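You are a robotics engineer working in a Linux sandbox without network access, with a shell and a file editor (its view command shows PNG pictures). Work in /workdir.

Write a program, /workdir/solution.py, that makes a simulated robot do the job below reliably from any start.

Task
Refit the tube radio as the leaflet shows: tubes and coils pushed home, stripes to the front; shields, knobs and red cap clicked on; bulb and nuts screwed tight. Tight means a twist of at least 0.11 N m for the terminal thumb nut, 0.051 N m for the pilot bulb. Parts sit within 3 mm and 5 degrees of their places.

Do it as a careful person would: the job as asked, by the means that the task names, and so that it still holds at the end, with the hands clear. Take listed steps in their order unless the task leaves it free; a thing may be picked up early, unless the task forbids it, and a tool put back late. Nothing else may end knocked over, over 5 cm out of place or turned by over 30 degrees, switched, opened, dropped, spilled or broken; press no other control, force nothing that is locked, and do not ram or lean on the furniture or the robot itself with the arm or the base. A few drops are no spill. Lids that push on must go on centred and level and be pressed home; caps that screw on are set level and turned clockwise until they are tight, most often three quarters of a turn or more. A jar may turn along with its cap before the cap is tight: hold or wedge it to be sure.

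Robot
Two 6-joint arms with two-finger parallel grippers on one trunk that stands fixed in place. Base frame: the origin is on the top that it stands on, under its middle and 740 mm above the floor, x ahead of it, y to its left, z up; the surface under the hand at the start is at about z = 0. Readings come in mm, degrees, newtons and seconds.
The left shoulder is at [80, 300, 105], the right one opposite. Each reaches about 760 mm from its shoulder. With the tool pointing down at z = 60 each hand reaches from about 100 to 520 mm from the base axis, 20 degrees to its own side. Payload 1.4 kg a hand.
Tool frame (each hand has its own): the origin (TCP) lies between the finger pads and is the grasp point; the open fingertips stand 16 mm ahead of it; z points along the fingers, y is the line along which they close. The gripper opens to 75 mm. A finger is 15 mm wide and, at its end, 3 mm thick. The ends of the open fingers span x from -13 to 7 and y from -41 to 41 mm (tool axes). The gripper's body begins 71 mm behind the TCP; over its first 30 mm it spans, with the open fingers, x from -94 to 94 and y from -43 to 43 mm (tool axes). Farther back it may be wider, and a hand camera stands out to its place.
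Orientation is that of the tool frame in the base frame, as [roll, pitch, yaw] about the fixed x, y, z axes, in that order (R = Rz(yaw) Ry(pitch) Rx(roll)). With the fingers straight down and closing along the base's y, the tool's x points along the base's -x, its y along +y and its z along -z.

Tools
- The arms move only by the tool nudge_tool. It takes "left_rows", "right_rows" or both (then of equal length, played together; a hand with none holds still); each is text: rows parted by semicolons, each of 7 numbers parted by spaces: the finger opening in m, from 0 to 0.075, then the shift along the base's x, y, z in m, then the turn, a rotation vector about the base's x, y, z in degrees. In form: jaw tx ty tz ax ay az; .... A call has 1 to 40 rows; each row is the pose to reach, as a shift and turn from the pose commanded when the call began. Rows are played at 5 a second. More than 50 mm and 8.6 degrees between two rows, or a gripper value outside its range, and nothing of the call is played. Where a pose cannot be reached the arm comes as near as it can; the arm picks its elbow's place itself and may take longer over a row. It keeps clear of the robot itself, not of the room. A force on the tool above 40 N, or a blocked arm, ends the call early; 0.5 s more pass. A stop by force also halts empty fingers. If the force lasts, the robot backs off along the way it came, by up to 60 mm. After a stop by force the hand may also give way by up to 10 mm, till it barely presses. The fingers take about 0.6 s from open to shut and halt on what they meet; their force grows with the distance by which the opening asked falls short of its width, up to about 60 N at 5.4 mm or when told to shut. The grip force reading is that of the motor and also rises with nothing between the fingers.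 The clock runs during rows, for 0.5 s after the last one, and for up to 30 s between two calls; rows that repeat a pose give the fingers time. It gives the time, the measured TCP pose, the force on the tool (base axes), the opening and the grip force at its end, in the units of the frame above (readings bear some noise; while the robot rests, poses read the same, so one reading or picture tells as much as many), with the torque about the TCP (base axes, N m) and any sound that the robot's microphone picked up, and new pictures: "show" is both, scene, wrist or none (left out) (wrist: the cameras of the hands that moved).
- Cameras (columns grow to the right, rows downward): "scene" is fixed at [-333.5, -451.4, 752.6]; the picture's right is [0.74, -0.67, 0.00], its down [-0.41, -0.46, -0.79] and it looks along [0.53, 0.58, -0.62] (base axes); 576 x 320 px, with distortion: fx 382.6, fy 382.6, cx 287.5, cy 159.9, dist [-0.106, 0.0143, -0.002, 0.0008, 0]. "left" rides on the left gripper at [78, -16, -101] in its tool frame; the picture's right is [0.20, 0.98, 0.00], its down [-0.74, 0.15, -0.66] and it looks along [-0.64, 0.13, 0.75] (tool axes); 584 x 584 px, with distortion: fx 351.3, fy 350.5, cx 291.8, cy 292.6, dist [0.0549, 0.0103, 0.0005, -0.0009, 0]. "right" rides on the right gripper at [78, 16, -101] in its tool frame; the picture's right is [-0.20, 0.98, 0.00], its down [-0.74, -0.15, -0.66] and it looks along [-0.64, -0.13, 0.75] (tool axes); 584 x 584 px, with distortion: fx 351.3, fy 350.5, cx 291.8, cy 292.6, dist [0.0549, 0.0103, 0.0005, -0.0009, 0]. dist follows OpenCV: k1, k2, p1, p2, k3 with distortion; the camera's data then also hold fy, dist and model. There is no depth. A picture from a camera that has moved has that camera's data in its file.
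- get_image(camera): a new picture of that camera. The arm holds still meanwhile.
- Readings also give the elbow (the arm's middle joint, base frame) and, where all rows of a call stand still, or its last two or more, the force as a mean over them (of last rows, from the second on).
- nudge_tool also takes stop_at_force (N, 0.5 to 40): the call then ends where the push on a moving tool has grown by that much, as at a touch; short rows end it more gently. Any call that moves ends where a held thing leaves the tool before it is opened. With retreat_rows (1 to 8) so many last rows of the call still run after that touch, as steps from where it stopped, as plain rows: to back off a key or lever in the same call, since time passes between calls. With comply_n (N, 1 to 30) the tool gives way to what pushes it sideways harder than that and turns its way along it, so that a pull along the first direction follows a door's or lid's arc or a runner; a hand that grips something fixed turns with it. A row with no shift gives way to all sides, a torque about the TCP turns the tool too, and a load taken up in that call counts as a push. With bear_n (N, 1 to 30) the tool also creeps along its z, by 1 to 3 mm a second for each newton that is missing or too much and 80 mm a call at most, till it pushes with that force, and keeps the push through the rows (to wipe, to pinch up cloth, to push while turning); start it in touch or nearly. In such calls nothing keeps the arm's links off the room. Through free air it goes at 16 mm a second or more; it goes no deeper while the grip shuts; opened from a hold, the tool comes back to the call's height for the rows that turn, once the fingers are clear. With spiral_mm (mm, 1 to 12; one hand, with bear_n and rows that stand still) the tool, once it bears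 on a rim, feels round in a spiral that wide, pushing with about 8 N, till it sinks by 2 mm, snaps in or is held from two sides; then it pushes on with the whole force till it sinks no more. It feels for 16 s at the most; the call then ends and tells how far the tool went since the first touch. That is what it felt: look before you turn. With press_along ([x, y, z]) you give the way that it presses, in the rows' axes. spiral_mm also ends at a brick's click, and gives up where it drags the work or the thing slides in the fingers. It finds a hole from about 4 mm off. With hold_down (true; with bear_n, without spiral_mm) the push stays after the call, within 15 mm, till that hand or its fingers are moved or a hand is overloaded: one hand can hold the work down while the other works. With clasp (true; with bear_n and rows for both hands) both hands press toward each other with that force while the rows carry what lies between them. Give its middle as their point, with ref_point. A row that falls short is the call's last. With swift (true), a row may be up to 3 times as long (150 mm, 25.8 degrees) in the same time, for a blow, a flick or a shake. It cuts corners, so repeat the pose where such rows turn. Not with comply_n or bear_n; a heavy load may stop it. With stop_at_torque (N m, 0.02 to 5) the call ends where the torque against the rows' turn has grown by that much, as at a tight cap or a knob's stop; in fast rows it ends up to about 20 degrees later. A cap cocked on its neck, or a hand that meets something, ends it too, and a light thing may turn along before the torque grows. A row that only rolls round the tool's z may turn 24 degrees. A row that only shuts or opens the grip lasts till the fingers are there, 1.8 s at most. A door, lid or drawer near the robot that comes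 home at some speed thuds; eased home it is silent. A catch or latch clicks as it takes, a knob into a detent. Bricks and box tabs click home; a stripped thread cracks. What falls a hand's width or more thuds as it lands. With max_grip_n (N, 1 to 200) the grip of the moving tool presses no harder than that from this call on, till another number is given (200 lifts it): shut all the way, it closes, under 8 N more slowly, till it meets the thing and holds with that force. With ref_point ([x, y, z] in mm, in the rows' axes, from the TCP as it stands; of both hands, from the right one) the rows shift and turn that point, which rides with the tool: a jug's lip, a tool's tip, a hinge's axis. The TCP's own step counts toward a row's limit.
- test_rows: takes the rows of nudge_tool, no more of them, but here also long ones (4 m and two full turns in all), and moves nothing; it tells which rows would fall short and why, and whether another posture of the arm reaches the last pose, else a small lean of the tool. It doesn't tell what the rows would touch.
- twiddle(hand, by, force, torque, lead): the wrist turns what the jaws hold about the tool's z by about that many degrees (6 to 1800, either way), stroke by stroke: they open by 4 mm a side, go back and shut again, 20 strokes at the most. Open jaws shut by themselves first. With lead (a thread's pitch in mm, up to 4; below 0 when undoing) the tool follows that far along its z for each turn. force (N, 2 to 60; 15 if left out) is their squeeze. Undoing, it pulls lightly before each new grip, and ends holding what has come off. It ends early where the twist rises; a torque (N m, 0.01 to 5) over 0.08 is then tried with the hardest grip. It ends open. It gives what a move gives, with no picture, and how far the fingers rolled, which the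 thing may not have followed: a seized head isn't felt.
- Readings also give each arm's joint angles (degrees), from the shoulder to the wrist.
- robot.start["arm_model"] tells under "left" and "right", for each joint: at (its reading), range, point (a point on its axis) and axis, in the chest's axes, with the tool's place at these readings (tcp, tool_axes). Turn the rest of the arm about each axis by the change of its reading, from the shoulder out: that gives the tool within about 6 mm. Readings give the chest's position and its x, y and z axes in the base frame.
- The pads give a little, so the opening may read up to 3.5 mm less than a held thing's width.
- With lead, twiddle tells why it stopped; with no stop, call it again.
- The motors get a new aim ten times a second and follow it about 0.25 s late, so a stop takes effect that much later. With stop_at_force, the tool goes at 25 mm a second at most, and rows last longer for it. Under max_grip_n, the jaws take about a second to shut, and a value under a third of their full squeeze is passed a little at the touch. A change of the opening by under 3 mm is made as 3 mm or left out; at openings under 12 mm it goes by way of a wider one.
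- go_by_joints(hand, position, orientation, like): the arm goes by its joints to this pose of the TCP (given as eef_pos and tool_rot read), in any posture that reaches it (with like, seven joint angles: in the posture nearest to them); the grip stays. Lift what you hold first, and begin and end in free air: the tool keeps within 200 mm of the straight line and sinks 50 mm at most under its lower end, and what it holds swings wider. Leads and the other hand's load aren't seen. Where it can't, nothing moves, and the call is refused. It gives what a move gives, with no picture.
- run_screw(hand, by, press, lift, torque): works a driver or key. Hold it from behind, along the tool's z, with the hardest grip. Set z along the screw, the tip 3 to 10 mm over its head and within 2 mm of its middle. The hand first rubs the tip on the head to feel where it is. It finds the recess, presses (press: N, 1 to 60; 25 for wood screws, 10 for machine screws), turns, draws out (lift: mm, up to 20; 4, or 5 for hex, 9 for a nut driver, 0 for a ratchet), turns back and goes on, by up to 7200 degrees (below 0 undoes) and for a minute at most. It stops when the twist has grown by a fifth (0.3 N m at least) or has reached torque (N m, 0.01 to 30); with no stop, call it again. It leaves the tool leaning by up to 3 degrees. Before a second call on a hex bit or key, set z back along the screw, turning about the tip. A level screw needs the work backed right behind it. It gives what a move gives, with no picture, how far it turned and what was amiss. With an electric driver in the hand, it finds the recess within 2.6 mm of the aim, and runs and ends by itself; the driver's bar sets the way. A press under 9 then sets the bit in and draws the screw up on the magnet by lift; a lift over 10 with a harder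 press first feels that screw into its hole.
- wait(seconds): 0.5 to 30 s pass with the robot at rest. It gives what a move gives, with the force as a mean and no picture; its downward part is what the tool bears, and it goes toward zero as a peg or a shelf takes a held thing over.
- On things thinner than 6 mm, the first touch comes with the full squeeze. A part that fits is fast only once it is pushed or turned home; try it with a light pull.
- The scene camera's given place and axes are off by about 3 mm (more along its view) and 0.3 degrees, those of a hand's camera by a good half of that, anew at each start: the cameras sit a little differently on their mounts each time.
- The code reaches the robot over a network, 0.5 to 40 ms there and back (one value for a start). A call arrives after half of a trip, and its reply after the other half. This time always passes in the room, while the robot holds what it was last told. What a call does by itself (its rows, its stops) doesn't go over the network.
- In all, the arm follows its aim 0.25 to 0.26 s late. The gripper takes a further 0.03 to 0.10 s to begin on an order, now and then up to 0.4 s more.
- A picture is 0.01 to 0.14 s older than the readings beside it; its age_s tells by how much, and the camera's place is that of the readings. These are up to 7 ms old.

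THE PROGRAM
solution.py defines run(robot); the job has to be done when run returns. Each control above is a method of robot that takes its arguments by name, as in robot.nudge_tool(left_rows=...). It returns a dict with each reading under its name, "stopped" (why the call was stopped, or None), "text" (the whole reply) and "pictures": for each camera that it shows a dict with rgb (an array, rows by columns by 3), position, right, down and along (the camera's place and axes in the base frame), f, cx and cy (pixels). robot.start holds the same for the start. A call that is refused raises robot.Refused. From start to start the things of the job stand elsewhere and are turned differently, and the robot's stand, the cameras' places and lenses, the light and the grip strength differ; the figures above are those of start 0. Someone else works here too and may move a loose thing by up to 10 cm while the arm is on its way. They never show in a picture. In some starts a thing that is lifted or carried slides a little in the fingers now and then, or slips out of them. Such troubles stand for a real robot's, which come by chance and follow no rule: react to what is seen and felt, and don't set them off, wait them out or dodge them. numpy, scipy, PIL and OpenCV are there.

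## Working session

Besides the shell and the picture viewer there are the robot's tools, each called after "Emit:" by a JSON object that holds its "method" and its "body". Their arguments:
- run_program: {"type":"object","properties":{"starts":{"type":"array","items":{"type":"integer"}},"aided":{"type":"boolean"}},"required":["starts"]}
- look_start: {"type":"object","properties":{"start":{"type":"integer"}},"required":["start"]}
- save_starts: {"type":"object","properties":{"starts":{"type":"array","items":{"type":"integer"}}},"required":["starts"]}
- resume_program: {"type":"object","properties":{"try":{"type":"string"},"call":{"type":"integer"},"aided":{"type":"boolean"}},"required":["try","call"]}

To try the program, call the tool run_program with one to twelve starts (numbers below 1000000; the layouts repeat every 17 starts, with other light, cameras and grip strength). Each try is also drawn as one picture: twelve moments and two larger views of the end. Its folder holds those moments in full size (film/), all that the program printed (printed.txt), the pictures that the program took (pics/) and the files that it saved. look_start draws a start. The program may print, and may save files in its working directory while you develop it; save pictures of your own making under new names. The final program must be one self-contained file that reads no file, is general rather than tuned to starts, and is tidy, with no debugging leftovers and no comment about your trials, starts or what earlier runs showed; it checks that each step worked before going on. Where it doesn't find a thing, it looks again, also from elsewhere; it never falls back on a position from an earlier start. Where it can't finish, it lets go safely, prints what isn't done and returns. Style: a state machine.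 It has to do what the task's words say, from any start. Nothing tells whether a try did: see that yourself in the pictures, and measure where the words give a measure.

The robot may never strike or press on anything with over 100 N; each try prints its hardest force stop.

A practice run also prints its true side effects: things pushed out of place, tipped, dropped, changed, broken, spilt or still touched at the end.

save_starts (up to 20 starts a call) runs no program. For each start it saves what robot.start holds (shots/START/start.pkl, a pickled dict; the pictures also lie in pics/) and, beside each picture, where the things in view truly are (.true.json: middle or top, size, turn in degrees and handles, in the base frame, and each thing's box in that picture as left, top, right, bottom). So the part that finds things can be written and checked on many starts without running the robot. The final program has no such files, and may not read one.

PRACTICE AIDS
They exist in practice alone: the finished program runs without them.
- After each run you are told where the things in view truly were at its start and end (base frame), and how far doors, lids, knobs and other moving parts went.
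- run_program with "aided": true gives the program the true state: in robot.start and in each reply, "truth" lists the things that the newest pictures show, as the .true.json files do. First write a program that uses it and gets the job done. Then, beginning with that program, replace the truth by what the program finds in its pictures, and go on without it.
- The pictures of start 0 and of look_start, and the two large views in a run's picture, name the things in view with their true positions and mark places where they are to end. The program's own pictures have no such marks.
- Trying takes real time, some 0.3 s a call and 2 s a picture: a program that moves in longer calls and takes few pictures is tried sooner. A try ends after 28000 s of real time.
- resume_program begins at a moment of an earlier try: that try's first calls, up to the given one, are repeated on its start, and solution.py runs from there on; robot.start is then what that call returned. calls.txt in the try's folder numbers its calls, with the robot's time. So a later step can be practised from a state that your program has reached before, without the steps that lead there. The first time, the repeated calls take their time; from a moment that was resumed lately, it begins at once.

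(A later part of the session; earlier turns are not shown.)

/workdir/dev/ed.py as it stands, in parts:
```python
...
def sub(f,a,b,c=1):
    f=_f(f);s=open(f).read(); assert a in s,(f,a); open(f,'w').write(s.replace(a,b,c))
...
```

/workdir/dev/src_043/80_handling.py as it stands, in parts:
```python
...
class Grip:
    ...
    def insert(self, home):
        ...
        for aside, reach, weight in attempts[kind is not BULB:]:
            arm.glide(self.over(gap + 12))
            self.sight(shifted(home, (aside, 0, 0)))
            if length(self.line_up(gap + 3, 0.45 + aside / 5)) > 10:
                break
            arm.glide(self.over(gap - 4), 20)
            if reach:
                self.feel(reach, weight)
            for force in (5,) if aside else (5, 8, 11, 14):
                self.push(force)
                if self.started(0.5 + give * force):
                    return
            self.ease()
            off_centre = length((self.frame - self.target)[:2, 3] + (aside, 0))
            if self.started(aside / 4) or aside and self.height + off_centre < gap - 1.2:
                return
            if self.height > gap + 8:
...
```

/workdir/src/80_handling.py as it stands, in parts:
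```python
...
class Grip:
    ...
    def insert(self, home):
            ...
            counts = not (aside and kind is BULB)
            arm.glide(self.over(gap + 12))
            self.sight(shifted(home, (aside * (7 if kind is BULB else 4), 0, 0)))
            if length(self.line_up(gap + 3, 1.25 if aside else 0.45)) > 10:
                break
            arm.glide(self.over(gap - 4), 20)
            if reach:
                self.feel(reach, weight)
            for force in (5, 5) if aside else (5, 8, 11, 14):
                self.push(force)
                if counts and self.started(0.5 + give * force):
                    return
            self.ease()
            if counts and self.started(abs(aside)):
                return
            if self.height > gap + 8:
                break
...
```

```bash
cd /workdir; cat src/30_things.py src/35_room.py; cat dev/hook.py dev/kk.py dev/hook3.py dev/ed.py
```

```text
# ------------------------------------------------------------------------------------- parts
# A part's frame has z along its axis, the origin in the foot of its body and the stripe at -x.
# On a mirroring face, marked 'any', edges count whatever colour they show.
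# The chassis' frame has its origin in the middle of the top plate and its front at -x.

@dataclass(eq=False)
class Kind:
    name: str
    outline: tuple       # (radius, height, colours up to the next corner), from the foot up
    grips: tuple = ()    # (height on the part, how far that point is ahead of the TCP)
    seat: float = 0.0    # height of its foot over the plate when it is home
    entry: float = 0.0   # ... when it first meets its socket
    clear: float = 0.0   # ... when it passes over all that it encloses
    stripe: tuple = ()   # (colour, top); it is 4 mm wide and begins at the foot
    pins: float = 0.0    # their length
    glass: tuple = ()    # (radius, height) of a clear envelope
    post: float = 0.0    # radius of what stands on the plate to take it
    twist: float = 0.0   # N m that count as tight
    crease: float = -1.0  # height of a blunt corner that shows as an edge
    side_grips: tuple = ()  # more heights at which it can be taken from the side
    when_lying: 'Kind' = None  # its looks then, if they differ

    def __post_init__(self):
        self.corners = np.array([corner[:2] for corner in self.outline], float)
        self.colours = np.array([bits(corner[2]) for corner in self.outline[:-1]])
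        self.sides = np.diff(self.corners, axis=0)
        self.normals = unit(self.sides)[:, ::-1] * (1, -1)
        self.hull = np.array([*self.corners, *self.glass, (10 * (self.pins > 0), -self.pins)])
        self.radius, self.height = self.hull.max(0)
        self.middle, self.length = UP * (self.height - self.pins) / 2, self.height + self.pins
        self.opening, self.rise = 2 * self.radius + 12, max(0, self.clear - 35)
        self.gap, self.squat = self.entry - self.seat, self.height < 2 * self.radius
        lying = min((self.resting(tilt) for tilt in np.arange(75, 105, 0.5)),
                    key=lambda frame: placed(frame, self.middle)[2] + 3 * abs(frame[2, 2]))
        self.rests = self.resting(0), lying, self.resting(180)
        at, side = (np.repeat(column, 9, 0) for column in self.spread(self.radius / 5 + self.height / 25))
        angle = np.arange(len(side)) * 41.7
        colours = self.colours[side] & ~bits('any')
        weights = at[:, 0] / np.sqrt((colours[:, None] == colours) @ at[:, 0])
        self.skin = only((ring(*at.T, angle), ring(*self.normals[side].T, angle), colours, weights), colours > 0)

    def looks(self, frame):
        return self.when_lying if self.when_lying and abs(frame[2, 2]) < 0.5 else self

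    def resting(self, tilt):
        """Its frame when it rests at this tilt with its middle over the origin."""
        frame = pose(axes=rot(1, tilt)) @ pose(-self.middle)
        return shifted(frame, -self.extent(frame)[0] * UP)

    def extent(self, frame):
        """The heights of its lowest and highest point."""
        heights = frame[2, 3] + self.hull[:, 1] * frame[2, 2]
        radii = self.hull[:, 0] * length(frame[2, :2])
        return np.min(heights - radii), np.max(heights + radii)

    def spheres(self):
        size = min(self.radius, self.height / 2)
        heights = np.linspace(size - self.pins, self.height - size, int(self.height / size) + 1)
        return np.array([(0, 0, height, self.radius + 1) for height in heights])

    def spread(self, spacing):
        """Points spread evenly along the outline, with the side that each lies on."""
        ends = np.r_[0, np.cumsum(length(self.sides))]
        at = np.interp(np.arange(spacing / 2, ends[-1], spacing), ends, np.arange(len(ends)))
        side = at.astype(int)
        return self.corners[side] + self.sides[side] * (at % 1)[:, None], side

    def showing(self, points, eye):
        """Which points the part does not hide: their rays meet none of its cones."""
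        points, rays = points[:, None], unit(eye - points)[:, None]
        across, up = self.normals[:, 0] ** 2, self.normals[:, 1]
        level = np.sum(self.normals * self.corners[:-1], 1) - up * points[..., 2]
        a = across * length(rays[..., :2]) ** 2 - (up * rays[..., 2]) ** 2 + 1e-12
        b = across * np.sum((points * rays)[..., :2], -1) + level * up * rays[..., 2]
        c = across * length(points[..., :2]) ** 2 - level ** 2
        steps = (np.multiply.outer((-1, 1), np.sqrt(np.maximum(b * b - a * c, 0))) - b) / a
        hits = points + steps[..., None] * rays
        hits = np.stack([length(hits[..., :2]), hits[..., 2]], -1) - self.corners[:-1]
        along = np.sum(hits * self.sides, -1) / length(self.sides) ** 2
        met = (np.abs(np.sum(hits * self.normals, -1)) < 0.01) & (np.abs(along - 0.5) < 0.5)
        return ~(met & (steps > 0.5)).any((0, 2))

    def contour(self, eye, spacing=1.5):
        """Its silhouette and the plain edges within it, as seen from the eye."""
        at, side = self.spread(spacing)
        normal = self.normals[side]
        cosine = np.sum(normal * (at - (0, eye[2])), 1) / (normal[:, 0] * length(eye[:2]) + 1e-9)
        at, side, normal, cosine = only((at, side, normal, cosine), np.abs(cosine) < 0.9)
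        contours = [(ring(*at.T, angle), ring(*self.sides[side].T, angle), ring(*normal.T, angle),
                     self.colours[side], np.full(len(side), bits('any')))
                    for angle in heading(eye) + np.outer((-1, 1), np.degrees(np.arccos(cosine)))]
        counts = (2 * np.pi * self.corners[1:-1, 0] / spacing).astype(int)
        above = np.repeat(np.arange(len(counts)), counts) + 1
        angle = np.concatenate([np.linspace(0, 360, count, endpoint=False) for count in counts])
        points, tangents = ring(*self.corners[above].T, angle), ring(1, 0, angle + 90)
        lower, upper = (ring(*self.normals[side].T, angle) for side in (above - 1, above))
        slants = [np.sum(normal * unit(eye - points), 1) for normal in (lower, upper)]
        first, second = self.colours[above - 1], self.colours[above]
        anything = np.full(len(above), bits('any'))
        contours.append(only((points, tangents, lower + upper, np.where(slants[0] > 0, first, second), anything),
                             slants[0] * slants[1] < 0))
        plain = (first & second == 0) | (np.sum(lower * upper, 1) < 0.4) | (self.corners[above, 1] == self.crease)
        contours.append(only((points, tangents, ring(*self.sides[above].T, angle), first,
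                              np.where(second, second, anything)), plain & (np.minimum(*slants) > 0.2)))
        contour = joined(contours)
        return only(contour, (contour[3] > 0) & self.showing(contour[0], eye))


def coil(colour, stripe):
    wound = colour + ' copper'
    outline = ((0, 0, colour), (15.6, 0, colour), (16, 15, wound), (16.4, 17, wound),
               (16.4, 45, colour), (16, 52, ''), (18, 52, colour), (18, 56, colour),
               (13, 56, colour), (13, 52, colour), (0, 52))
    with_pins = ((0, -14, ''), (8.5, -14, 'grey dark pale brown wood'), (8.5, 0, colour), *outline[1:])
    return Kind(colour + ' coil', outline, ((48, 0), (50, 8)), 0, 14, 14, (stripe, 13), 14,
                side_grips=(8, 28), when_lying=Kind('lying coil', with_pins))


def knob(name, colour, skirt, inlay):
    outline = ((0, 0, ''), (3.3, 0, colour), (skirt, 0, colour), (skirt, 2.5, colour),
               (skirt - 1, 3.5, colour), (skirt - 1.7, 18, colour), (skirt - 2.5, 19.4, colour + ' wood grey'),
               (inlay, 19.4, 'brass'), (inlay - 0.5, 20, 'brass'), (0, 20.1))
    return Kind(name, outline, ((12, 9), (14, 11)), 3, 16, 16, post=5)


def tube(name, colour, stripe, base, mica, silver, glass, *grips):
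    """mica: the discs' radius and heights; silver: the corners of the mirrored top."""
    disc, low, high = mica
    outline = ((0, 0, colour), (base, 0, colour), (base, 23, ''), (4, 24, ''), (4, low, ''),
               (disc, low, ''), (disc / 2, low + 0.5, ''), (disc / 2, high - 0.5, ''),
               (disc, high, 'grey'), (0, high, ''), (0, silver[0][1], ''),
               *((*corner, 'grey') for corner in silver))
    return Kind(name, outline, grips, 0, 14, 14, (stripe, 21), 14, glass, side_grips=(14, grips[0][0] - 14))


LIGHT = 'pale grey'
NUT = Kind('thumb nut', ((2.8, 7, ''), (2.8, 0, 'brass'), (8, 0, 'brass'), (8, 3, 'brass'),
                         (11, 4.6, 'brass'), (10.8, 14, 'brass'), (2.8, 14, ''), (2.8, 7)),
           ((9, 10), (10, 12)), 6, 19, 19, post=7, twist=0.11, crease=3)
BULB = Kind('pilot bulb', ((0, 0, 'brass'), (2.5, 0, 'brass'), (4.2, 2, 'brass'), (4.2, 10, 'brass'),
                           (5.8, 10, 'brass'), (6, 12, 'pale'), (7.5, 15, 'pale'),
                           (7.5, 24, 'pale'), (5.5, 28.5, 'pale'), (0, 30)),
            ((20, 9), (21, 14)), 2, 12, 12, post=10.5, twist=0.051)
CAP = Kind('red cap', ((0, 12, ''), (11, 12, ''), (11, 0, ''), (13.5, 0, 'grey any'), (13.3, 12, 'red'),
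                       (12.7, 29, 'red'), (10.5, 36, 'red'), (0, 39)),
           ((22, 6), (23, 11)), 0, 12, 33, crease=36, side_grips=(8,))
# The upright faces of a shield mirror what it rests on.
LYING_SHIELD = Kind('lying shield', ((0, 0, 'dark grey'), (19.7, 0, 'grey'), (19.5, 77, 'grey table'),
                                     (16.5, 82, 'table wood'), (6.8, 82, 'dark grey'), (0, 82)), crease=82)
SHIELD = Kind('tube shield', ((0, 0, 'dark grey'), (19.7, 0, 'any'), (19.5, 77, 'grey table any'),
                              (16.5, 82, 'grey pale brown'), (6.8, 82, 'dark table'), (0, 82)),
              ((62, 2), (64, 9), (42, 4)), 0, 7, 75, post=18, side_grips=(10, 26, 72),
              crease=82, when_lying=LYING_SHIELD)
SMALL_KNOB = knob('small knob', 'brown', 13.3, 6.3)
LARGE_KNOB = knob('large knob', 'dark', 19.3, 9.7)
RED_COIL, YELLOW_COIL, BLUE_COIL = coil('red', LIGHT), coil('yellow', 'dark'), coil('blue', LIGHT)
SLIM_TUBE = tube('slim tube', 'dark', LIGHT, 14, (10, 30, 57), ((11.5, 67), (7, 72.5), (0, 74)),
                 ((13.5, 60),), (52, 0), (46, 6))
POWER_TUBE = tube('power tube', 'brown', LIGHT, 16, (13.5, 36, 75), ((13, 89), (8, 96), (0, 97)),
                  ((20, 58), (18, 68), (12.5, 88)), (60, 0))
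RECTIFIER = tube('rectifier tube', LIGHT, 'red', 16, (15.5, 37, 78), ((12.5, 94.5), (6, 99.5), (0, 100)),
                 ((22, 62), (23, 74), (20, 87)), (74, 0))
MAST_FOOT = Kind('foot of the mast', ((0, 0, ''), (50, 0, 'grey dark'), (50, 50, 'grey dark'), (0, 50)))

PLATE_HEIGHT, HOLDER_HEIGHT = 50.0, 20.0
# The leaflet's steps in their order, with each part's place on the plate.
LEAFLET = (((NUT, (-70, 152)), (NUT, (-70, 102))),
           ((BULB, (-70, -148)),),
           ((CAP, (-70, -148)),),
           ((LARGE_KNOB, (-70, -24)), (SMALL_KNOB, (-70, 42)), (SMALL_KNOB, (-70, -88))),
           ((BLUE_COIL, (-4, -140)), (YELLOW_COIL, (-4, 0)), (RED_COIL, (-4, 140))),
           ((SLIM_TUBE, (-4, -70)), (SLIM_TUBE, (-4, 70))),
           ((SHIELD, (-4, 70)), (SHIELD, (-4, -70))),
           ((RECTIFIER, (64, -25)),),
           ((POWER_TUBE, (64, 55)), (POWER_TUBE, (64, 130))))
STEPS = sum(LEAFLET, ())


@dataclass(eq=False)
class Part:
    kind: Kind
    frame: np.ndarray
    sureness: float
    stripe_seen: bool = False
    handled: bool = False
    step: tuple = None   # the step in whose place it sits, loosely or fitted
    fastenings: int = 0  # how often it was pressed or screwed there
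    fast: bool = False   # whether it clicked or got tight

    @property
    def lying(self):
        return abs(self.frame[2, 2]) < 0.7

    @property
    def middle(self):
        return placed(self.frame, self.kind.middle)

    def block(self):
        return column(self.frame, self.kind.radius, -self.kind.pins, self.kind.height)

    def overlaps(self, other):
        return clearance(moved_spheres(self.frame, self.kind.spheres() * (1, 1, 1, 0.5)), [other.block()]) < 0
# --------------------------------------------------------------------------------- obstacles

ROOMY = 25.0  # a clearance beyond which nothing is gained


class Block:
    """A box between two corners of a frame, its upright edges rounded."""

    def __init__(self, frame, low, high, rounding=0.0):
        self.frame = frame @ pose(np.add(low, high) / 2)
        self.half, self.rounding = np.subtract(high, low) / 2, rounding
        self.span = np.abs(self.frame[:3, :3]) @ self.half

    def distance(self, points):
        def corner(a, b):
            return np.hypot(np.maximum(a, 0), np.maximum(b, 0)) + np.minimum(np.maximum(a, b), 0)
        local = np.abs((points - self.frame[:3, 3]) @ self.frame[:3, :3]) - self.half
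        x, y, z = np.moveaxis(local, -1, 0)
        return corner(corner(x + self.rounding, y + self.rounding) - self.rounding, z)


def column(frame, radius, low, high):
    return Block(frame, (-radius, -radius, low), (radius, radius, high), radius)


def clearance(spheres, blocks, enough=ROOMY):
    """The least gap to the blocks for each set of spheres (..., spheres, x y z radius)."""
    flat = spheres.reshape(-1, 4)
    gaps = np.full(len(flat), enough)
    low, high = (flat[:, :3].T - flat[:, 3] - enough).copy(), (flat[:, :3].T + flat[:, 3] + enough).copy()
    lowest, highest = low.min(1, initial=np.inf), high.max(1, initial=-np.inf)
    for block in blocks:
        first, last = block.frame[:3, 3] - block.span, block.frame[:3, 3] + block.span
        if (lowest < last).all() and (highest > first).all():
            near = np.flatnonzero(((low < last[:, None]) & (high > first[:, None])).all(0))
            gaps[near] = np.minimum(gaps[near], block.distance(flat[near, :3]) - flat[near, 3])
    return gaps.reshape(spheres.shape[:-1]).min(-1)


def gaps_at(points, blocks, enough=ROOMY):
    return clearance(np.insert(points, 3, 0, -1)[..., None, :], blocks, enough)


def moved_spheres(frames, spheres):
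    spheres = np.asarray(spheres, float)
    centres = spheres[:, :3] @ np.swapaxes(frames[..., :3, :3], -1, -2) + frames[..., None, :3, 3]
    return np.concatenate([centres, np.broadcast_to(spheres[:, 3:], centres.shape[:-1] + (1,))], -1)


def finger_section(depth):
    """Back edge, front edge and thickness of a finger at some z of the tool."""
    return np.interp(depth, [-52, -38, -22, 15.5], [-92, -60, -40, -7]), 7.0, 6.9 - depth / 4


@lru_cache(None)
def hand_spheres(hand, jaw):
    spheres = []
    for depth in (13.8, 9, 3, -4, -13, -24, -37, -53):
        back, front, thick = finger_section(depth)
        count = 2 + int((front - back - thick) / max(14, 1.1 * thick))
        spheres += [(x, side * (jaw + thick) / 2, depth, thick / 2) for side in (-1, 1)
                    for x in np.linspace(back + thick / 2, front - thick / 2 + 0.5, count)]
    spheres += [(x, y, -80, 17) for x in (-82, -56, -30, -4) for y in (-30, 0, 30)]
    spheres += [(-44, 0, z, 35) for z in (-110, -145, -180)] + [(-82, 0, -104, 19)]
    camera = np.array([83, -17.5 if hand == 'left' else 17.5, -107, 18])
    spheres += [camera, *np.linspace((-15, 0, -122, 13), camera * [1, 1, 1, 0.6], 5)[1:4]]
    return np.array(spheres, float)


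LINK_SPHERES = {1: [(0, 0, z, 38) for z in (120, 170, 215, 264)],
                2: [(x, 0, 58, 38) for x in (55, 105, 155, 200, 245)],
                3: [(48, 0, -28, 36), (68, 0, -74, 38)]}


def stand_blocks(frame):
    """The mast of the fixed camera and the feet of the arms."""
    blocks = [column(frame, 51, 0, 52), Block(frame, (-36, -36, 0), (36, 36, 80)),
              column(frame, 28, 0, 115), column(frame @ pose((0, 0, 90), rot(1, -21)), 26, 0, 600)]
    for foot in frame @ pose([shoulder * (1, 1, 0) for shoulder in SHOULDER.values()]):
        blocks += [column(foot, 56, 0, 140), Block(foot, (-42, -106, 0), (42, 106, 18))]
    return blocks


@lru_cache(None)
def keep_out(hand):
    """Roughly where the robot will not take a hand, going by its own readings."""
    blocks = [column(pose(), 60, 0, 92), column(pose((0, 0, 90), rot(1, -21)), 38, 0, 600)]
    for name, shoulder in SHOULDER.items():
        foot, more = pose(shoulder * (1, 1, 0)), 20 * (name != hand)
        half = np.array([39, 116, 59]) + more
        blocks += [column(foot, 54 + more, 0, 105 + 2 * more), Block(foot, -half, half)]
    return blocks


def chassis_blocks(frame):
    blocks = [Block(frame, (-107, -180, -PLATE_HEIGHT), (103, 180, 0)),
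              Block(frame, (38, -163, 0), (94, -87, 57))]
    for kind, place in STEPS:
        if kind.post:
            blocks.append(column(frame @ pose((*place, 0)), kind.post, 0, kind.entry))
    return blocks


def unknown_blocks(chassis):
    """The room to keep out of before the things on the table are known."""
    return [Block(pose(), (-200, -1100, 0), (900, 1100, 100)), Block(pose(), (480, -1100, 0), (900, 1100, 180)),
            Block(chassis, (-600, 190, 0), (600, 1400, 75)), Block(chassis, (-600, -1400, 0), (600, -190, 75))]
import pickle, time, os
np.set_printoptions(precision=1, suppress=True, linewidth=170)
cv2.setNumThreads(0)
F = open('log.txt', 'w'); TR = {}; TAG = ['']; NV = [0]
def pr(*a): print(*a, file=F, flush=True)
_look = Arm.look
def look(a):
    v = _look(a); r = a.reply; p = dict(r['pictures'][a.hand]); v.truth = r.get('truth') or []
    for t in v.truth: TR[t['name'], tuple(t['centre'])] = t
    p['png'] = cv2.imencode('.png', p.pop('rgb'))[1]
    PICS = open(f'views{NV[0]//30:02d}.pkl', 'ab')
    pickle.dump(dict(tag=TAG[0], hand=a.hand, joints=a.joints.copy(), width=a.width, pic=p, truth=v.truth, mount=a.model.given_mount, values=a.model.values, gains=a.gains, clock=r['clock']), PICS); PICS.close()
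    v.number = NV[0]; NV[0] += 1
    return v
Arm.look = look
K = {k.name: k for k, _ in STEPS}; K['terminal thumb nut'] = NUT; K['red bulb cap'] = CAP
WW = [np.eye(4)]; JOB = [None]; T0 = time.time()
def f1(x): return re.sub(r' +', ' ', np.array2string(np.asarray(x, float), precision=1, suppress_small=True, separator=' ')).replace('[ ', '[').replace(' ]', ']')
def after(cls, name):
    def deco(g):
        f = getattr(cls, name)
        def w(s, *a, **k):
            pre = (s.hold.copy(), s.target.copy(), s.anchor.copy()) if hasattr(s, 'hold') else None; r = f(s, *a, **k); g(s, r, pre, *a, **k); return r
        setattr(cls, name, w)
    return deco
def clock(): return round(max(a.reply['clock'] for a in JOB[0].bench.arms))
LASTV = [None]
@after(Arm, 'look')
def _(a, v, pre): LASTV[0] = v
def truth_of(kind, frame):
    t = [t for t in LASTV[0].truth if K.get(t['name']) is kind]
    if not t: return ''
    m = placed(frame, kind.middle); t = min(t, key=lambda t: length(placed(WW[0], t['centre'])-m))
    return f"T{f1(placed(WW[0], t['centre'])-m)} y{t['yaw']:.0f}/{wrapped(heading(frame[:3,0])-90):.0f} t{t['tilt']}/{angle_between(frame[:3,2],UP):.0f}"
HELD = open('held.pkl', 'wb')
def keep(k, F): pickle.dump((LASTV[0].number, k.name, F), HELD); HELD.flush()
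@after(Grip, 'measure')
def _(g, m, pre, v):
    pr('  meas', v.number, f1(twist_between(inverse(pre[0]), inverse(g.hold))), f'{m.share:.2f}/{m.found:.0f}', truth_of(g.kind, g.frame), 'SLIP'*bool(length((inverse(pre[2])-inverse(g.anchor))[:3, 3]) > .01)); keep(g.kind, g.frame)
@after(Grip, 'refit')
def _(g, s, pre, *a): pr('  refit', LASTV[0].number, f1(twist_between(pre[1], g.target)), f'{s:.2f}', g.part.stripe_seen, truth_of(g.kind, g.target)); keep(g.kind, g.target)
@after(Grip, 'line_up')
def _(g, r, pre, *a): pr('  line', f1(r), 'trim', f1(g.arm.trim), clock())
@after(Grip, 'sight')
def _(g, r, pre, home): pr('  plate', f1(twist_between(home, g.target)))
@after(Grip, 'push')
def _(g, r, pre, f): pr('   push', f, f1(twist_between(g.target, g.frame)[:5]), f1(g.arm.force), g.arm.heard)
@after(Grip, 'feel')
def _(g, r, pre, reach, w): pr('  feel', reach, w, f1(twist_between(g.target, g.frame)[:3]))
@after(Grip, 'close')
def _(g, r, pre, *a): pr('  close', f1(twist_between(inverse(pre[0]), inverse(g.hold))), g.arm.width, 'trim', f1(g.arm.trim))
@after(Arm, 'send')
def _(a, r, pre, aims, **k):
    if 'stop_at_torque' in k: g = JOB[0].grip; pr('   stroke', LASTV[0].number, len(aims), f'h {g.height:.1f} w {a.width}', a.torque.tolist(), r[:18], truth_of(g.kind, g.target))
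    elif r: pr('  STOP', a.hand, r[:200], f1(a.joints), f1(a.force))
    if not r and a.aim is not aims[-1]: pr('  SHORT', a.hand, f1(twist_between(a.aim, aims[-1])), f1(a.joints))
    if a.reply.get('heard'): pr('  heard', a.reply['heard'])
@after(Arm, 'refused_leg')
def _(a, r, pre, w):
    if r is not None: pr('  refused', a.hand, f1(w[r]), f1(w[r+1]))
@after(Bench, 'gauge')
def _(b, r, pre, p, home, v): pr('  gauge', v.number, r and round(r, 1), truth_of(p.kind, home)); keep(p.kind, shifted(home, (r or 0)*UP))
@after(Bench, 'look_at')
def _(b, v, pre, t, *a, **k): pr('   look', f1(t), v and (v.number, v.model.hand, f1(v.eye-t)))
@after(Bench, 'inspect')
def _(b, p, pre, old, **k):
    pr('  insp', LASTV[0].number, f'{old.sureness:.2f}', p and (round(float(p.sureness), 2), f1(p.middle-old.middle), truth_of(p.kind, p.frame))); keep(old.kind, (p or old).frame)
@after(Bench, 'seek_stripe')
def _(b, r, pre, p): pr('  stripe', LASTV[0].number, p.stripe_seen, truth_of(p.kind, p.frame))
@after(Bench, 'find_radio')
def _(b, r, pre):
    T = pickle.load(open('/workdir/dev/LAY.pkl', 'rb'))[int(os.getcwd().split('start')[1]) % 17]
    c = [t['centre'] for t in T if t['name'] == 'radio chassis'][0]; WW[0] = b.chassis@inverse(pose((c[0]+2, c[1], 50))); WW.append(T)
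OLD = [[]]
@after(Bench, 'take_stock')
def _(b, r, pre, *a):
    def err(p): return min([length(placed(WW[0], t['centre'])-p.middle) for t in WW[1] if K.get(t['name']) is p.kind])
    def name(p): return ''.join(w[:3] for w in p.kind.name.split())+f'{p.sureness*100:.0f}'+(f'!{f1(p.middle.round())}' if err(p) > 9 else '')+'^'*bool(p.frame[2, 2] < -.7)
    pr('  stock', *['+'+name(p) for p in b.parts if p not in OLD[0]], *['-'+name(p) for p in OLD[0] if p not in b.parts], 'missing', [k.name for k in b.missing()]); OLD[0] = list(b.parts)
class Pk(pickle.Pickler):
    def persistent_id(s, o):
        if isinstance(o, tuple) and len(o) == 2 and isinstance(o[0], Kind): return f'STEPS[{STEPS.index(o)}]'
        if isinstance(o, Kind): return f'K[{o.name!r}]'
        if o is JOB[0].bench.arms[0].robot: return "ROBOT"
        if o is JOB[0].failures: return "(Trouble,)"
        if isinstance(o, View): return 'None'
        if isinstance(o, type) and globals().get(o.__name__) is o: return o.__name__
NS = [0]; LIMIT = [9000, 14]
def wrap_state(name):
    f = getattr(Job, name)
    def w(j):
        JOB[0] = j; TAG[0] = name; t = time.process_time()
        if name in ('choose', 'plan'):
            NS[0] += 1; os.makedirs('st', exist_ok=True)
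            for a in j.bench.arms: a.reply = {k: v for k, v in a.reply.items() if k != 'pictures'}
            with open(f'st/{NS[0]}.pkl', 'wb') as o: Pk(o).dump((j, WW))
        pr(f' {name.upper()}', f's{NS[0]}'*(name in ('choose', 'plan')), max(a.reply['clock'] for a in j.bench.arms), f'real {time.time()-T0:.0f} cpu {t:.0f}')
        if time.time()-T0 > LIMIT[0] or sum(j.troubles.values()) > LIMIT[1]: pr('ABORT'); return State.DONE
        try: r = f(j)
        except Exception as e: pr('TROUBLE', name, j.step and j.kind.name, repr(e)[:200]); raise
        if name == 'plan' and j.grip: h = j.grip.hold; pr('MOVE', j.kind.name, clock(), f'cost {COST[0]:.1f}', j.grip.arm.hand, 'pitch', round(np.degrees(np.arctan2(-h[2, 0], -h[2, 2]))), f1(j.part.middle), '->', f1(j.grip.move.goal[:3, 3]), j.grip.move.to_socket, f'wider {j.grip.move.opening-j.kind.opening:.0f} cpu {time.process_time()-t:.1f}')
        if name == 'check' and r is State.CHOOSE: pr('DONE', len(j.done), j.kind.name, clock(), j.part.fast, truth_of(j.kind, j.home))
        if name == 'survey': b = j.bench; pickle.dump((b.chassis, {a.hand: (a.model.values, a.model.covariance) for a in b.arms}, []), open('cal.pkl', 'wb')); pr('stand', f1((b.stand-WW[0])[:2, 3]), 'clutter', [(f1(c.frame[:2, 3]), f1(c.half[:2])) for c in b.clutter], 'leaflet', f1(b.fixtures[-1].half), 'holders', [f1(h.half[:2]) for h in b.holders])
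        return r
    setattr(Job, name, w)
for s_ in State:
    if s_.name != 'DONE': wrap_state(s_.name.lower())
COST = [0]
@after(Planner, 'next_move')
def _(p, r, pre): COST[0] = r and r.cost
@after(Planner, 'objection')
def _(p, r, pre, e):
    if r: a, t, o = p.hand_at(e); pr('   objection', r, *map(int, e), f1(a.room(a.model.joints(t), [], o)[1]))
@after(Grip, 'touched')
def _(g, r, pre, m): pr('  touched', f1((g.frame-g.arm.tool@inverse(pre[0]))[:3, 3]))
def load_job(path, robot):
    class U(pickle.Unpickler):
        def persistent_load(s, i): return robot if i == 'ROBOT' else eval(i)
    j, w = U(open(path, 'rb')).load(); WW[:] = w; j.bench.views = []; JOB[0] = j
    j.bench.__dict__.setdefault('strays', set()); j.bench.__dict__.setdefault('phantoms', [])
    return j
import glob
def _f(f): return glob.glob(f'/workdir/src/{f}*')[0] if str(f).isdigit() else '/workdir/'+f
def sub(f,a,b,c=1):
    f=_f(f);s=open(f).read(); assert a in s,(f,a); open(f,'w').write(s.replace(a,b,c))
def between(f,a,z,b):
    f=_f(f);s=open(f).read(); i=s.index(a); j=s.index(z,i) if z else len(s); open(f,'w').write(s[:i]+b+s[j:])
```

```bash
cd /workdir; cat src/00_head.py src/60_arm.py; cat dev/pn.py dev/tl.py dev/fv.py dev/f165.py dev/upx.py; ls runs/043_start175 | head; cat runs/043_start175/printed.txt; cat runs/043_start176/printed.txt
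```

```text
"""Refit the tube radio in the order of its leaflet.

Lengths are in mm, angles in degrees, forces in N; a pose is a 4 x 4 matrix. Each arm is first
calibrated on the print of the chassis. A state machine (class Job) then takes the parts one by
one: find, plan, pick, carry, fit and check, setting a part down for a new grip where needed.
"""
import itertools
import re
from collections import Counter
from contextlib import suppress
from dataclasses import dataclass
from enum import Enum
from functools import lru_cache

import cv2
import numpy as np
from scipy import ndimage
from scipy.sparse.csgraph import dijkstra
from scipy.spatial.transform import Rotation
# -------------------------------------------------------------------------------------- arms

class Trouble(Exception):
    """A step did not work out."""


class NoWay(Trouble):
    """An arm has no free way to its goal, and has not moved."""


def eased(count):
    """Shares of a move, row by row, for a move of so many rows at full speed."""
    speeds = np.r_[0.35, 0.7, np.ones(max(0, int(np.ceil(count - 2.3)))), 0.75, 0.4, 0.1, 0]
    speeds = speeds if count > 1 else np.array([0.6, 0.4])
    return np.cumsum(speeds) / speeds.sum()


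def line(start, end, speed):
    """The rows of a straight move at about so many mm a second."""
    twist = twist_between(start, end)
    count = int(max(length(twist[:3]) * 5 / speed, length(twist[3:]) / 4)) + 2
    return [twisted(start, twist * np.sin(angle) ** 2) for angle in np.linspace(0, np.pi / 2, count + 1)[1:]]


class Arm:
    """Moves one hand in true coordinates and keeps track of the pose that was commanded."""
    BACKLASH = 0.11
    RAISED = np.array([-20.0, -4, -8, 0])  # shoulder, elbow, wrist and lean, clear of the table
    DETOURS = np.pad([(-7, 0), (0, -10), (-15, 0), (-5, -20), (-28, 3), (-12, -32)], ((0, 0), (1, 3)))

    def __init__(self, robot, hand):
        self.robot, self.hand = robot, hand
        self.side = np.sign(SHOULDER[hand][1])
        self.swing, self.heard = 0.0, ''
        self.note(robot.start)
        self.aim, self.aim_weight, self.jaw = self.read_pose, 10, min(self.width, 75.0)
        camera = camera_pose(robot.start['pictures'][hand])
        self.model = Calibration(hand, inverse(self.read_pose) @ camera)
        self.trim, self.gains = np.zeros(3), np.ones(3)
        self.load, self.parked = np.zeros((0, 4)), self.raised(self.joints)

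    def note(self, reply):
        def reading(name):
            return np.array(reply[f'{self.hand}_{name}'])
        self.reply = reply
        self.heard += reply.get('heard') or ''
        axes = Rotation.from_euler('xyz', reading('tool_rot'), degrees=True).as_matrix()
        self.read_pose = pose(reading('eef_pos'), axes)
        self.force, self.torque = reading('ft_force'), reading('ft_torque')
        self.width = float(reading('width'))
        self.joints = backward(self.hand, self.read_pose)
        self.joints[0] += np.clip(self.swing - self.joints[0], -self.BACKLASH, self.BACKLASH)
        self.swing = self.joints[0]

    @property
    def tool(self):
        return self.model.tool(self.joints)

    # What the arm would touch.

    def spheres(self, joints, hand):
        tool, links = self.model.links(joints)
        limbs = [moved_spheres(links[i], spheres) for i, spheres in LINK_SPHERES.items()]
        return np.concatenate([moved_spheres(tool, hand), *limbs], -2)

    def leeway(self, joints, hand):
        """About how much nearer to itself the robot would let the hand come."""
        tool, origins, frames = chain(self.hand, joints)
        spheres = moved_spheres(tool, hand)
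        local = (spheres[..., :3] - origins[1][..., None, :]) @ frames[1]
        share = np.clip(local[..., 2:] / LINKS[1, 2], 0, 1)
        upper = length(local - share * LINKS[1] - (1 - share) * (17, 0, 0))
        upper -= hand[:, 3] + np.where(hand[:, 0] > 60, 32, 45)
        return np.minimum(clearance(spheres, keep_out(self.hand)), upper.min(-1))

    def room(self, joints, blocks, jaw, load=np.zeros((0, 4))):
        """Clearance from the blocks, leeway toward the robot, and height over the table."""
        hand = hand_spheres(self.hand, round(jaw))
        spheres = self.spheres(joints, np.r_[hand, load])
        height = (spheres[..., 2] - spheres[..., 3]).min(-1)
        return np.stack([clearance(spheres, blocks), self.leeway(joints, hand), height], -1)

    def blocks(self):
        """The room that the arm takes when it is parked."""
        limbs = self.spheres(self.parked, self.load)
        return [Block(self.model.tool(self.parked), (-100, -62, -215), (102, 62, 16)),
                *(column(pose(sphere[:3]), sphere[3], -sphere[3], sphere[3]) for sphere in limbs)]

    def raised(self, joints):
        return np.r_[joints[0], self.RAISED, joints[5]]

    def route(self, goal, blocks):
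        """A short way through the air to the goal, as joint waypoints."""
        if joint_room(goal) < -1:
            raise NoWay('the pose is out of reach')
        ends = np.array([self.joints, goal])
        jaw = self.width if len(self.load) else max(self.jaw, self.width)
        rooms = self.room(ends, blocks, jaw, self.load) - (2, 6, 2)
        tips = forward(self.hand, ends)[:, :3, 3]

        def free(joints):
            away = length(forward(self.hand, joints)[:, None, :3, 3] - tips)
            wanted = np.min(rooms + away[..., None] * (0.1, 0.1, 0.2), 1)
            return np.all(self.room(joints, blocks, jaw, self.load) >= np.minimum(wanted, (16, 12, 52)), -1)

        @lru_cache(None)
        def passable(a, b):
            count = 3 + int(np.max(np.abs(nodes[a] - nodes[b]) / [2, 2, 2, 3, 3, 6]))
            return free(np.linspace(nodes[a], nodes[b], count)).all()

        scatter = np.random.default_rng(0).normal((0, -12, -5, 0, 0, 0), (10, 14, 16, 20, 12, 15), (120, 6))
        nodes = np.r_[ends, [self.raised(end) for end in ends],
                      (np.r_[self.DETOURS, scatter][:, None] + ends).reshape(-1, 6)]
        nodes[2:] = np.clip(nodes[2:], JOINT_LOW + 2, JOINT_HIGH - 2)
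        nodes = nodes[free(nodes)][:60]
        costs = np.max(np.abs(nodes[:, None] - nodes) * [1, 1.5, 1.5, 1, 1, 0.6], -1)
        costs += length(nodes[:, None] - nodes) / 4 + 10
        refusals = 0
        while refusals < 6:
            before = dijkstra(costs, indices=0, return_predecessors=True)[1]
            if before[1] < 0:
                break
            way = [1]
            while way[0]:
                way.insert(0, before[way[0]])
            blocked = next((leg for leg in zip(way, way[1:]) if not passable(*leg)), None)
            if blocked is None:
                leg = self.refused_leg(nodes[way])
                if leg is None:
                    return nodes[way[1:]]
                blocked, refusals = (way[leg], way[leg + 1]), refusals + 1
            costs[blocked] = np.inf
        raise NoWay('there is no free way for the arm')

    def refused_leg(self, waypoints):
        """The first leg of a way on which the robot says that it would fall short."""
        count = 40 // (len(waypoints) - 1)
        path = np.concatenate([np.linspace(a, b, count + 1)[1:] for a, b in zip(waypoints, waypoints[1:])])
        short = self.falls_short(forward(self.hand, path)) & (np.abs(path - self.joints).max(1) > 3)
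        return np.argmax(short) // count if short.any() else None

    def falls_short(self, aims, jaw=None):
        """Which of these commanded poses the robot says it would not reach."""
        text = self.robot.test_rows(**self.rows(aims, jaw))['text']
        rows = ''.join(re.findall(r'fall short: row ([\d, ]+)', text))
        return np.isin(np.arange(len(aims)) + 1, [int(row) for row in re.findall(r'\d+', rows)])

    def would_refuse(self, aims, jaw):
        """The same for commanded poses that the arm would come to through the air."""
        first = backward(self.hand, aims[0])
        way = [self.joints, self.raised(self.joints), self.raised(first), first]
        path = np.concatenate([np.linspace(a, b, 10)[1:] for a, b in zip(way, way[1:])])
        return self.falls_short([*forward(self.hand, path), *aims], jaw)[len(path):]

    # Moves.

    def rows(self, aims, jaw=None):
        rows = twist_between(self.aim, np.array(aims)) / [1000, 1000, 1000, 1, 1, 1]
        for before, turn in zip(rows[:, 3:], rows[1:, 3:]):
            turn -= 360 * unit(turn) * (length(turn - before) > 180)
        text = ';'.join(' '.join(f'{v:.5f}' for v in ((jaw or self.jaw) / 1000, *row)) for row in rows)
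        return {self.hand + '_rows': text}

    def send(self, aims, **options):
        """Play commanded poses as far as they are in reach; gives the reason if the robot stopped."""
        for first in range(0, len(aims), 40):
            batch = aims[first:first + 40]
            reached = len(np.trim_zeros(~self.falls_short(batch), 'b'))
            played = batch[:reached] or [self.aim]
            self.note(self.robot.nudge_tool(**self.rows(played), **options))
            self.aim = played[-1]
            if self.reply['stopped'] or 'out of reach' in self.reply['text']:
                self.aim, self.aim_weight = self.read_pose, 0
                return self.reply['stopped'] or ''
            if reached < len(batch):
                break
        return ''

    def play(self, aims, **options):
        reason = self.send(aims, **options)
        if reason:
            raise Trouble(reason)

    def hang_free(self):
        """A stop leaves the commanded pose in doubt; readings in free air tell it again."""
        self.aim_weight += 1
        self.aim = twisted(self.aim, twist_between(self.aim, self.read_pose) / self.aim_weight)

    def travel(self, goal, blocks):
        """Go through free air to these joint angles."""
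        limits = (40, 8.4) if len(self.load) else (50, 13)
        aims, here = [], backward(self.hand, self.aim)
        for end in self.route(goal, blocks):
            path = np.linspace(here, end, 40)
            poses = forward(self.hand, path)
            steps = length(twist_between(poses[:-1], poses[1:]).reshape(-1, 2, 3))
            rows = np.r_[0, np.cumsum(np.max(steps / limits, -1) + 1e-9)]
            shares = np.interp(eased(rows[-1]), rows / rows[-1], np.linspace(0, 1, 40))
            aims += list(forward(self.hand, here + np.outer(shares, end - here)))
            here = end
        self.trim = np.zeros(3)
        self.play(aims, swift=not len(self.load))
        self.hang_free()
        if length((self.aim - aims[-1])[:3, 3]) > 25:
            raise Trouble('the arm fell short of its goal')

    def aim_for(self, tool, force=(0, 0, 0), point=None):
        """The command under which the soft arm stands at this pose and exerts this force."""
        joints = self.model.joints(shifted(tool, self.trim))
        if not np.isfinite(joints).all():
            raise Trouble('the pose is out of reach')
        point = tool[:3, 3] if point is None else point
        return forward(self.hand, joints + joint_torques(self.hand, joints, force, point) / STIFFNESS)

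    def lifted(self, height):
        """The tool's pose this much higher; leaning a little, or lower, where the joints need it."""
        across = ring(1, 0, self.joints[0] + 90)
        tools = np.array([twisted(self.tool, np.r_[share * height * UP, lean * across])
                          for share in (1, 0.8, 0.6, 0.3, 0) for lean in (0, 3, -3, 6, -6, 10, -10)])
        return tools[np.argmax(joint_room(self.model.joints(shifted(tools, self.trim))) > 0)]

    def glide(self, tool, speed=60, force=(0, 0, 0), point=None):
        self.play(line(self.aim, self.aim_for(tool, force, point), speed))

    def settle(self, tool, point=(0, 0, 0), within=0.7, tries=6):
        """Come down on a pose the same way till the lag of a point on the hand is trimmed out."""
        run_up = ring(3, 13, self.joints[0] + 90)
        for attempt in range(tries):
            above, aim = self.aim_for(shifted(tool, run_up)), self.aim_for(tool)
            way = line(self.aim, above, 90) + [above] + line(above, aim, 30)
            self.play(line(self.aim, aim, 30) if self.falls_short(way[:40]).any() else way)
            miss = placed(tool, point) - placed(self.tool, point)
            if length(miss * [1, 1, 0.3]) < within or length(miss) > 25:
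                break
            self.trim = np.clip(self.trim + miss / (1 + attempt / 3), (-10, -10, -5), (10, 10, 16))
        return miss

    def set_jaw(self, opening, **options):
        self.jaw = float(np.clip(opening, 0, 75))
        self.send([self.aim] * 2, **options)

    # Looking.

    def look(self):
        self.send([self.aim], show='wrist')
        return View(self.reply['pictures'][self.hand], self.model, self.joints, self.width, self.gains)

    def outlooks(self, target, distances, ray=(0, -0.28, 1)):
        """Joint angles that put the target on a ray of the camera, and the camera's places."""
        pitch, lean, roll = np.mgrid[-66:11:11, -48:49:12, -108:109:18].reshape(3, -1)
        swing = rot(2, heading(target - SHOULDER[self.hand]))
        axes = swing @ rot(1, pitch) @ rot(0, lean) @ rot(2, roll) @ FINGERS_DOWN
        seen = placed(self.model.mount(), np.outer(distances, unit(np.array(ray, float))))
        tools = np.concatenate([pose(target - axes @ point, axes) for point in seen])
        joints = self.model.joints(tools)
        good = joint_room(joints) > 1
        return joints[good], (tools[good] @ self.model.mount())[:, :3, 3]
import sys,glob
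from PIL import Image,ImageDraw
run=sys.argv[1];ns=sys.argv[2].split(',');S=int(sys.argv[3]) if len(sys.argv)>3 else 360
fs=[glob.glob(f'/workdir/runs/{run.replace("_","_start")}/pics/{int(n):03d}_*.png')[0] for n in ns]
W=Image.new('RGB',(S*min(4,len(fs)),S*((len(fs)+3)//4)))
for i,f in enumerate(fs):
    im=Image.open(f).convert('RGB').resize((S,S));ImageDraw.Draw(im).text((5,S-15),f.split('/')[-1],fill='yellow');W.paste(im,(S*(i%4),S*(i//4)))
W.save('/workdir/pics/pm.png')
import json,glob,sys,numpy as np
fs=sorted(glob.glob(f'/workdir/runs/{sys.argv[1].replace("_","_start")}/pics/*.json'),key=lambda f:int(f.split('/')[-1].split('_')[0]))
out=[]
for f in fs:
    n=f.split('/')[-1][:-5]
    if not int(sys.argv[2])<=int(n.split('_')[0])<=int(sys.argv[3]): continue
    d=json.load(open(f));p=np.array(d['position']);a=np.array(d['along'])-.25*np.array(d['down']);t=p-a*(p[2]-10)/a[2]
    out.append(f"{n.split('_')[0]}{n.split('_')[1][0]}({t[0]:.0f},{t[1]:.0f};{p[2]:.0f})")
print(' '.join(out))
# views of a run of the final build, with the calibration of a logged run on the same start
import os,sys,json,glob
os.makedirs('/tmp/w_start0',exist_ok=True);os.chdir('/tmp/w_start0')
exec(''.join(open(f'/workdir/dev/{f}.py').read()+'\n' for f in ('sol','hook','kk','hook3')))
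def fviews(b,run,lo,hi):
    V=[]
    for f in sorted(glob.glob(f'/workdir/runs/{run}/pics/*.json'),key=lambda f:int(f.split('/')[-1].split('_')[0])):
        n,h=f.split('/')[-1][:-5].split('_')
        if not lo<=int(n)<=hi or h=='scene': continue
        a=[a for a in b.arms if a.hand==h][0];d=json.load(open(f));d['rgb']=cv2.imread(f[:-4]+'png')[...,::-1].copy()
        v=View(d,a.model,backward(h,camera_pose(d)@inverse(a.model.given_mount)),a.width,a.gains);v.number=int(n);v.gains=a.gains;V.append(v)
    return V
exec(open('/workdir/dev/fv.py').read())
j=load_job('/workdir/runs/042_start165/st/%s.pkl'%sys.argv[1],None);b=j.bench
print([ (a.width,a.gains) for a in b.arms],[ (w.frame[:3,3]-w.half,w.frame[:3,3]+w.half) for w in b.walls])
true=b.loose(SHIELD)[0];print(true.middle,true.frame[:3,2]);b.parts.remove(true)
b.views=fviews(b,'041_start165',2607,2718)
_s=sightings
def sightings(*a):
    for p in _s(*a):
        if p.sureness>.22 or length(p.middle-true.middle)<40: print(p.kind.name,p.middle,p.frame[:3,2],round(p.sureness,2))
        yield p
b.table=np.array([(-50,-470),(740,900)]);b.take_stock();print([(p.middle,p.sureness) for p in b.loose(SHIELD)])
bl=b.blocks(None,*b.loose(SHIELD));S=best_views(b.views,true.middle,20,bl)
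for p in refined(true,b.views,bl):
    print(p.middle,p.frame[:3,2],p.sureness,[(v.number,round(float(likeness(SHIELD,p.frame[None],[v])[0]),2),round(float(match_part(SHIELD,p.frame,[v],on_table(1.5,1,1),(4,2),bl).share),2)) for v in S])
sys.path.insert(0,'/workdir/dev')
import t6
p=max(refined(true,b.views,bl),key=lambda p:p.sureness);ims=[]
for v in S: ims.append(t6.crop(v,LYING_SHIELD,p.frame,330,False,zoom=1.4))
for v in S: ims.append(t6.crop(v,LYING_SHIELD,p.frame,330,zoom=1.4))
for v in S:
    v.rgb=np.uint8(np.dstack([v.classes&bits(c)>0 for c in ('pale','table','grey')])*200);ims.append(t6.crop(v,LYING_SHIELD,p.frame,330,zoom=1.4))
t6.mont(ims,len(S),name='hv')
LIMIT[:] = 9000, 25
N_ = int(os.getcwd().split('start')[1])
UPSET = {0: [(NUT, (78, 166)), (SMALL_KNOB, (86, 166)), (SLIM_TUBE, (None,))],
         1: [(NUT, (78, 166)), (LARGE_KNOB, (86, 166)), (POWER_TUBE, (None,))],
         2: [(NUT, (78, 166)), (SMALL_KNOB, (86, 166)), (LARGE_KNOB, (86, 166)), (RECTIFIER, (None,))]}[N_ % 3]
def upset(j, kind, tilts):
    b = j.bench; part = b.loose(kind)[0]; j.step = [s for s in STEPS if s[0] is kind][0]
    for tilt in tilts:
        new = b.inspect(part, trusted=True)
        if new is None: pr('UPSET lost', kind.name); return part
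        part = j.part = new; pr('UPSET', kind.name, f1(part.middle), 'tilt', round(angle_between(part.frame[:3, 2], UP)), 'to', tilt)
        P = Planner(b, part, j.home, [], REGRIP); P.add_stations()
        spots = list(dict.fromkeys(tuple(placed(f, kind.middle)[:2].round()) for f in P.frames[2:]))
        rest = kind.rests[1] if tilt is None else kind.resting(tilt)
        ends = [P.costs(pose((*s, 0))@sp@kind.resting(tilts[-1])).min(1, keepdims=True) for s in spots[:4] for sp in SPINS[::3]] if tilt != tilts[-1] else None
        best = (np.inf,)
        for s in spots[:6]:
            for sp in SPINS[::3]:
                F = pose((*s, 0))@sp@rest; there = P.costs(F); total = P.tables[0]+there.min(1, keepdims=True)
                c = total.min()+(0 if ends is None else np.min(P.costs(pose((*s, 0))@sp@kind.rests[1])+np.min(ends, 0)))
                if c < best[0]:
                    a, spin, h = np.unravel_index(np.argmin(total), total.shape)
                    best = (c, Move(c, b.arms[a], P.holds[spin, h], kind.opening, F@SPINS[np.argmin(there[a, :, h])-spin], False))
        if len(best) < 2: pr('UPSET no move'); return part
        g = j.grip = Grip(b, part, best[1]); g.approach(); g.take(); g.lift(); g.carry(best[1].goal); g.set_down(); g.release(); j.grip = None
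    return part
def run(robot):
    j = JOB[0] = Job(robot); j.survey(); b = j.bench; Job.survey = lambda j: j.lose(j.part.middle); Job.finish = lambda j: State.DONE
    for kind, tilts in UPSET:
        j.done = [s for s in STEPS if s is not [s for s in STEPS if s[0] is kind][0]]
        if not b.loose(kind): continue
        try: j.part = upset(j, kind, tilts)
        except Trouble as t:
            pr('UPSET trouble', t)
            if j.grip: j.let_go(); j.grip = None
        for p in b.loose(kind):
            if p is not j.part: p.step = [s for s in STEPS if s[0] is kind][-1]
        b.strays.add(kind); pr('UPSET over', f1(j.part.middle)); j.run()
calls.txt
film
film.png
pics
printed.txt
solution.py
Looking from elsewhere, as there is no free way for the arm.
The pilot bulb is not where it was.
The pilot bulb is not where it was.
The pilot bulb is not where it was.
Looking from elsewhere, as there is no free way for the arm.
SEARCH: the pilot bulb is not to be found.
PLAN: no hand gets at the pilot bulb.
PLAN: no hand gets at the pilot bulb.
PLAN: no hand gets at the pilot bulb.
PLAN: no hand gets at the pilot bulb.
PLAN: no hand gets at the pilot bulb.
PLAN: no hand gets at the pilot bulb.
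Not done: pilot bulb, red cap, large knob, small knob, small knob, blue coil, yellow coil, red coil, slim tube, slim tube, tube shield, tube shield, rectifier tube, power tube, power tube.
The pilot bulb is not where it was.
PICK: the fingers do not get round the pilot bulb.
PICK: the fingers do not get round the pilot bulb.
PICK: the fingers do not get round the pilot bulb.
PICK: the fingers do not get round the pilot bulb.
PICK: the pilot bulb does not show under the hand.
PICK: the fingers do not get round the pilot bulb.
PICK: the pilot bulb does not show under the hand.
PICK: the fingers do not get round the pilot bulb.
PICK: the fingers do not get round the pilot bulb.
PICK: the fingers do not get round the pilot bulb.
PICK: the fingers do not get round the pilot bulb.
Not done: pilot bulb, red cap, large knob, small knob, small knob, blue coil, yellow coil, red coil, slim tube, slim tube, tube shield, tube shield, rectifier tube, power tube, power tube.
```

```bash
cd /workdir/dev; python - <<'E'
from ed import *
sub(80,"for force in (5, 5) if aside else (5, 8, 11, 14):","for force in (5,) if aside else (5, 8, 11, 14):")
E
diff <(cat src_043/80_handling.py) ../src/80_handling.py; python build.py hook kk hook3 rsx; python tl.py 043_175 780 1100; sed -n '815,850p' ../runs/043_start175/calls.txt | cut -c1-150; python pn.py 043_175 848,858 500
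```

```text
102a103,115
>     def rake(self):
>         """Shove the part toward the move's goal with the shut fingertips."""
>         arm, way = self.arm, (self.move.goal - self.origin)[:3, 3]
>         arm.set_jaw(0)
>         self.bench.go(arm, arm.model.joints(self.hover()))
>         self.refit(on_table(1, 1), (5, 3, 2), False)
>         arm.settle(self.over(6), tries=3)
>         arm.glide(self.over(0), 20)
>         self.part.handled = True
>         self.part.frame = self.origin = self.target = shifted(self.target, way)
>         arm.glide(self.over(0), 15)
>         self.rise()
> 
232c245
<         attempts = [(4, 0, 0), (0, 0, 0), (0, 2, 1), (0, 3, 3), (0, 2, 5), (4, 0, 0), (0, 4, 2), (0, 3, 6), (0, 6, 4)]
---
>         attempts = [(1, 0, 0), (0, 0, 0), (0, 2, 1), (0, 3, 3), (0, 2, 5), (-1, 0, 0), (0, 4, 2), (0, 3, 6), (0, 6, 4)]
233a247
>             counts = not (aside and kind is BULB)
235,236c249,250
<             self.sight(shifted(home, (aside, 0, 0)))
<             if length(self.line_up(gap + 3, 0.45 + aside / 5)) > 10:
---
>             self.sight(shifted(home, (aside * (7 if kind is BULB else 4), 0, 0)))
>             if length(self.line_up(gap + 3, 1.25 if aside else 0.45)) > 10:
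243c257
<                 if self.started(0.5 + give * force):
---
>                 if counts and self.started(0.5 + give * force):
246,247c260
<             off_centre = length((self.frame - self.target)[:2, 3] + (aside, 0))
<             if self.started(aside / 4) or aside and self.height + off_centre < gap - 1.2:
---
>             if counts and self.started(abs(aside)):
781l(253,368;178) 801l(253,367;177) 813l(242,380;205) 818l(334,-74;126) 823l(318,-56;213) 831r(334,-43;290) 839l(333,-52;286) 848r(429,38;140) 853r(389,34;237) 858r(377,31;289) 866l(372,27;292) 875r(430,37;138) 880r(396,39;237) 885r(383,38;289) 893l(381,37;289) 901r(362,-182;251) 906r(182,-120;250) 912r(120,138;256) 917r(649,-102;271) 922r(508,-219;249) 930l(481,304;252) 938r(10,-106;254) 943r(338,-337;244) 952l(201,184;252) 960r(674,43;224) 968l(173,363;241) 973l(495,359;252) 978l(403,32;292) 986r(525,-161;344) 991r(546,-429;296) 997r(300,-285;290) 1002r(222,-116;291) 1010l(84,-73;302) 1015l(401,-25;298) 1020l(523,166;342) 1025l(534,412;342) 1030l(413,622;296) 1035l(233,755;295) 1040l(39,543;294) 1045l(217,477;295) 1050l(292,315;293) 1055l(230,144;296) 1060l(86,73;298) 1066l(393,616;264) 1071l(371,588;266) 1079r(485,-30;257) 1087l(496,-104;248) 1092l(-26,-192;264) 1098l(445,376;253)
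815 807.7 s test_rows
816 808.4 s nudge_tool
817 815.3 s test_rows
818 815.3 s test_rows
819 818.8 s nudge_tool
820 818.9 s test_rows
821 818.9 s test_rows
822 822.2 s nudge_tool
823 822.2 s test_rows
824 822.9 s nudge_tool
825 823.1 s test_rows
826 823.1 s test_rows
827 825.0 s nudge_tool
828 825.1 s test_rows
829 825.8 s nudge_tool
830 827.1 s test_rows
831 827.1 s test_rows
832 829.0 s nudge_tool
833 829.1 s test_rows
834 829.8 s nudge_tool
835 829.9 s test_rows
836 829.9 s test_rows
837 832.8 s nudge_tool
838 832.9 s test_rows
839 832.9 s test_rows
840 836.2 s nudge_tool
841 836.2 s test_rows
842 836.9 s nudge_tool
843 843.2 s test_rows
844 843.3 s test_rows
845 846.6 s nudge_tool
846 846.6 s test_rows
847 846.6 s test_rows
848 849.0 s nudge_tool
849 849.0 s test_rows
850 849.7 s nudge_tool
```

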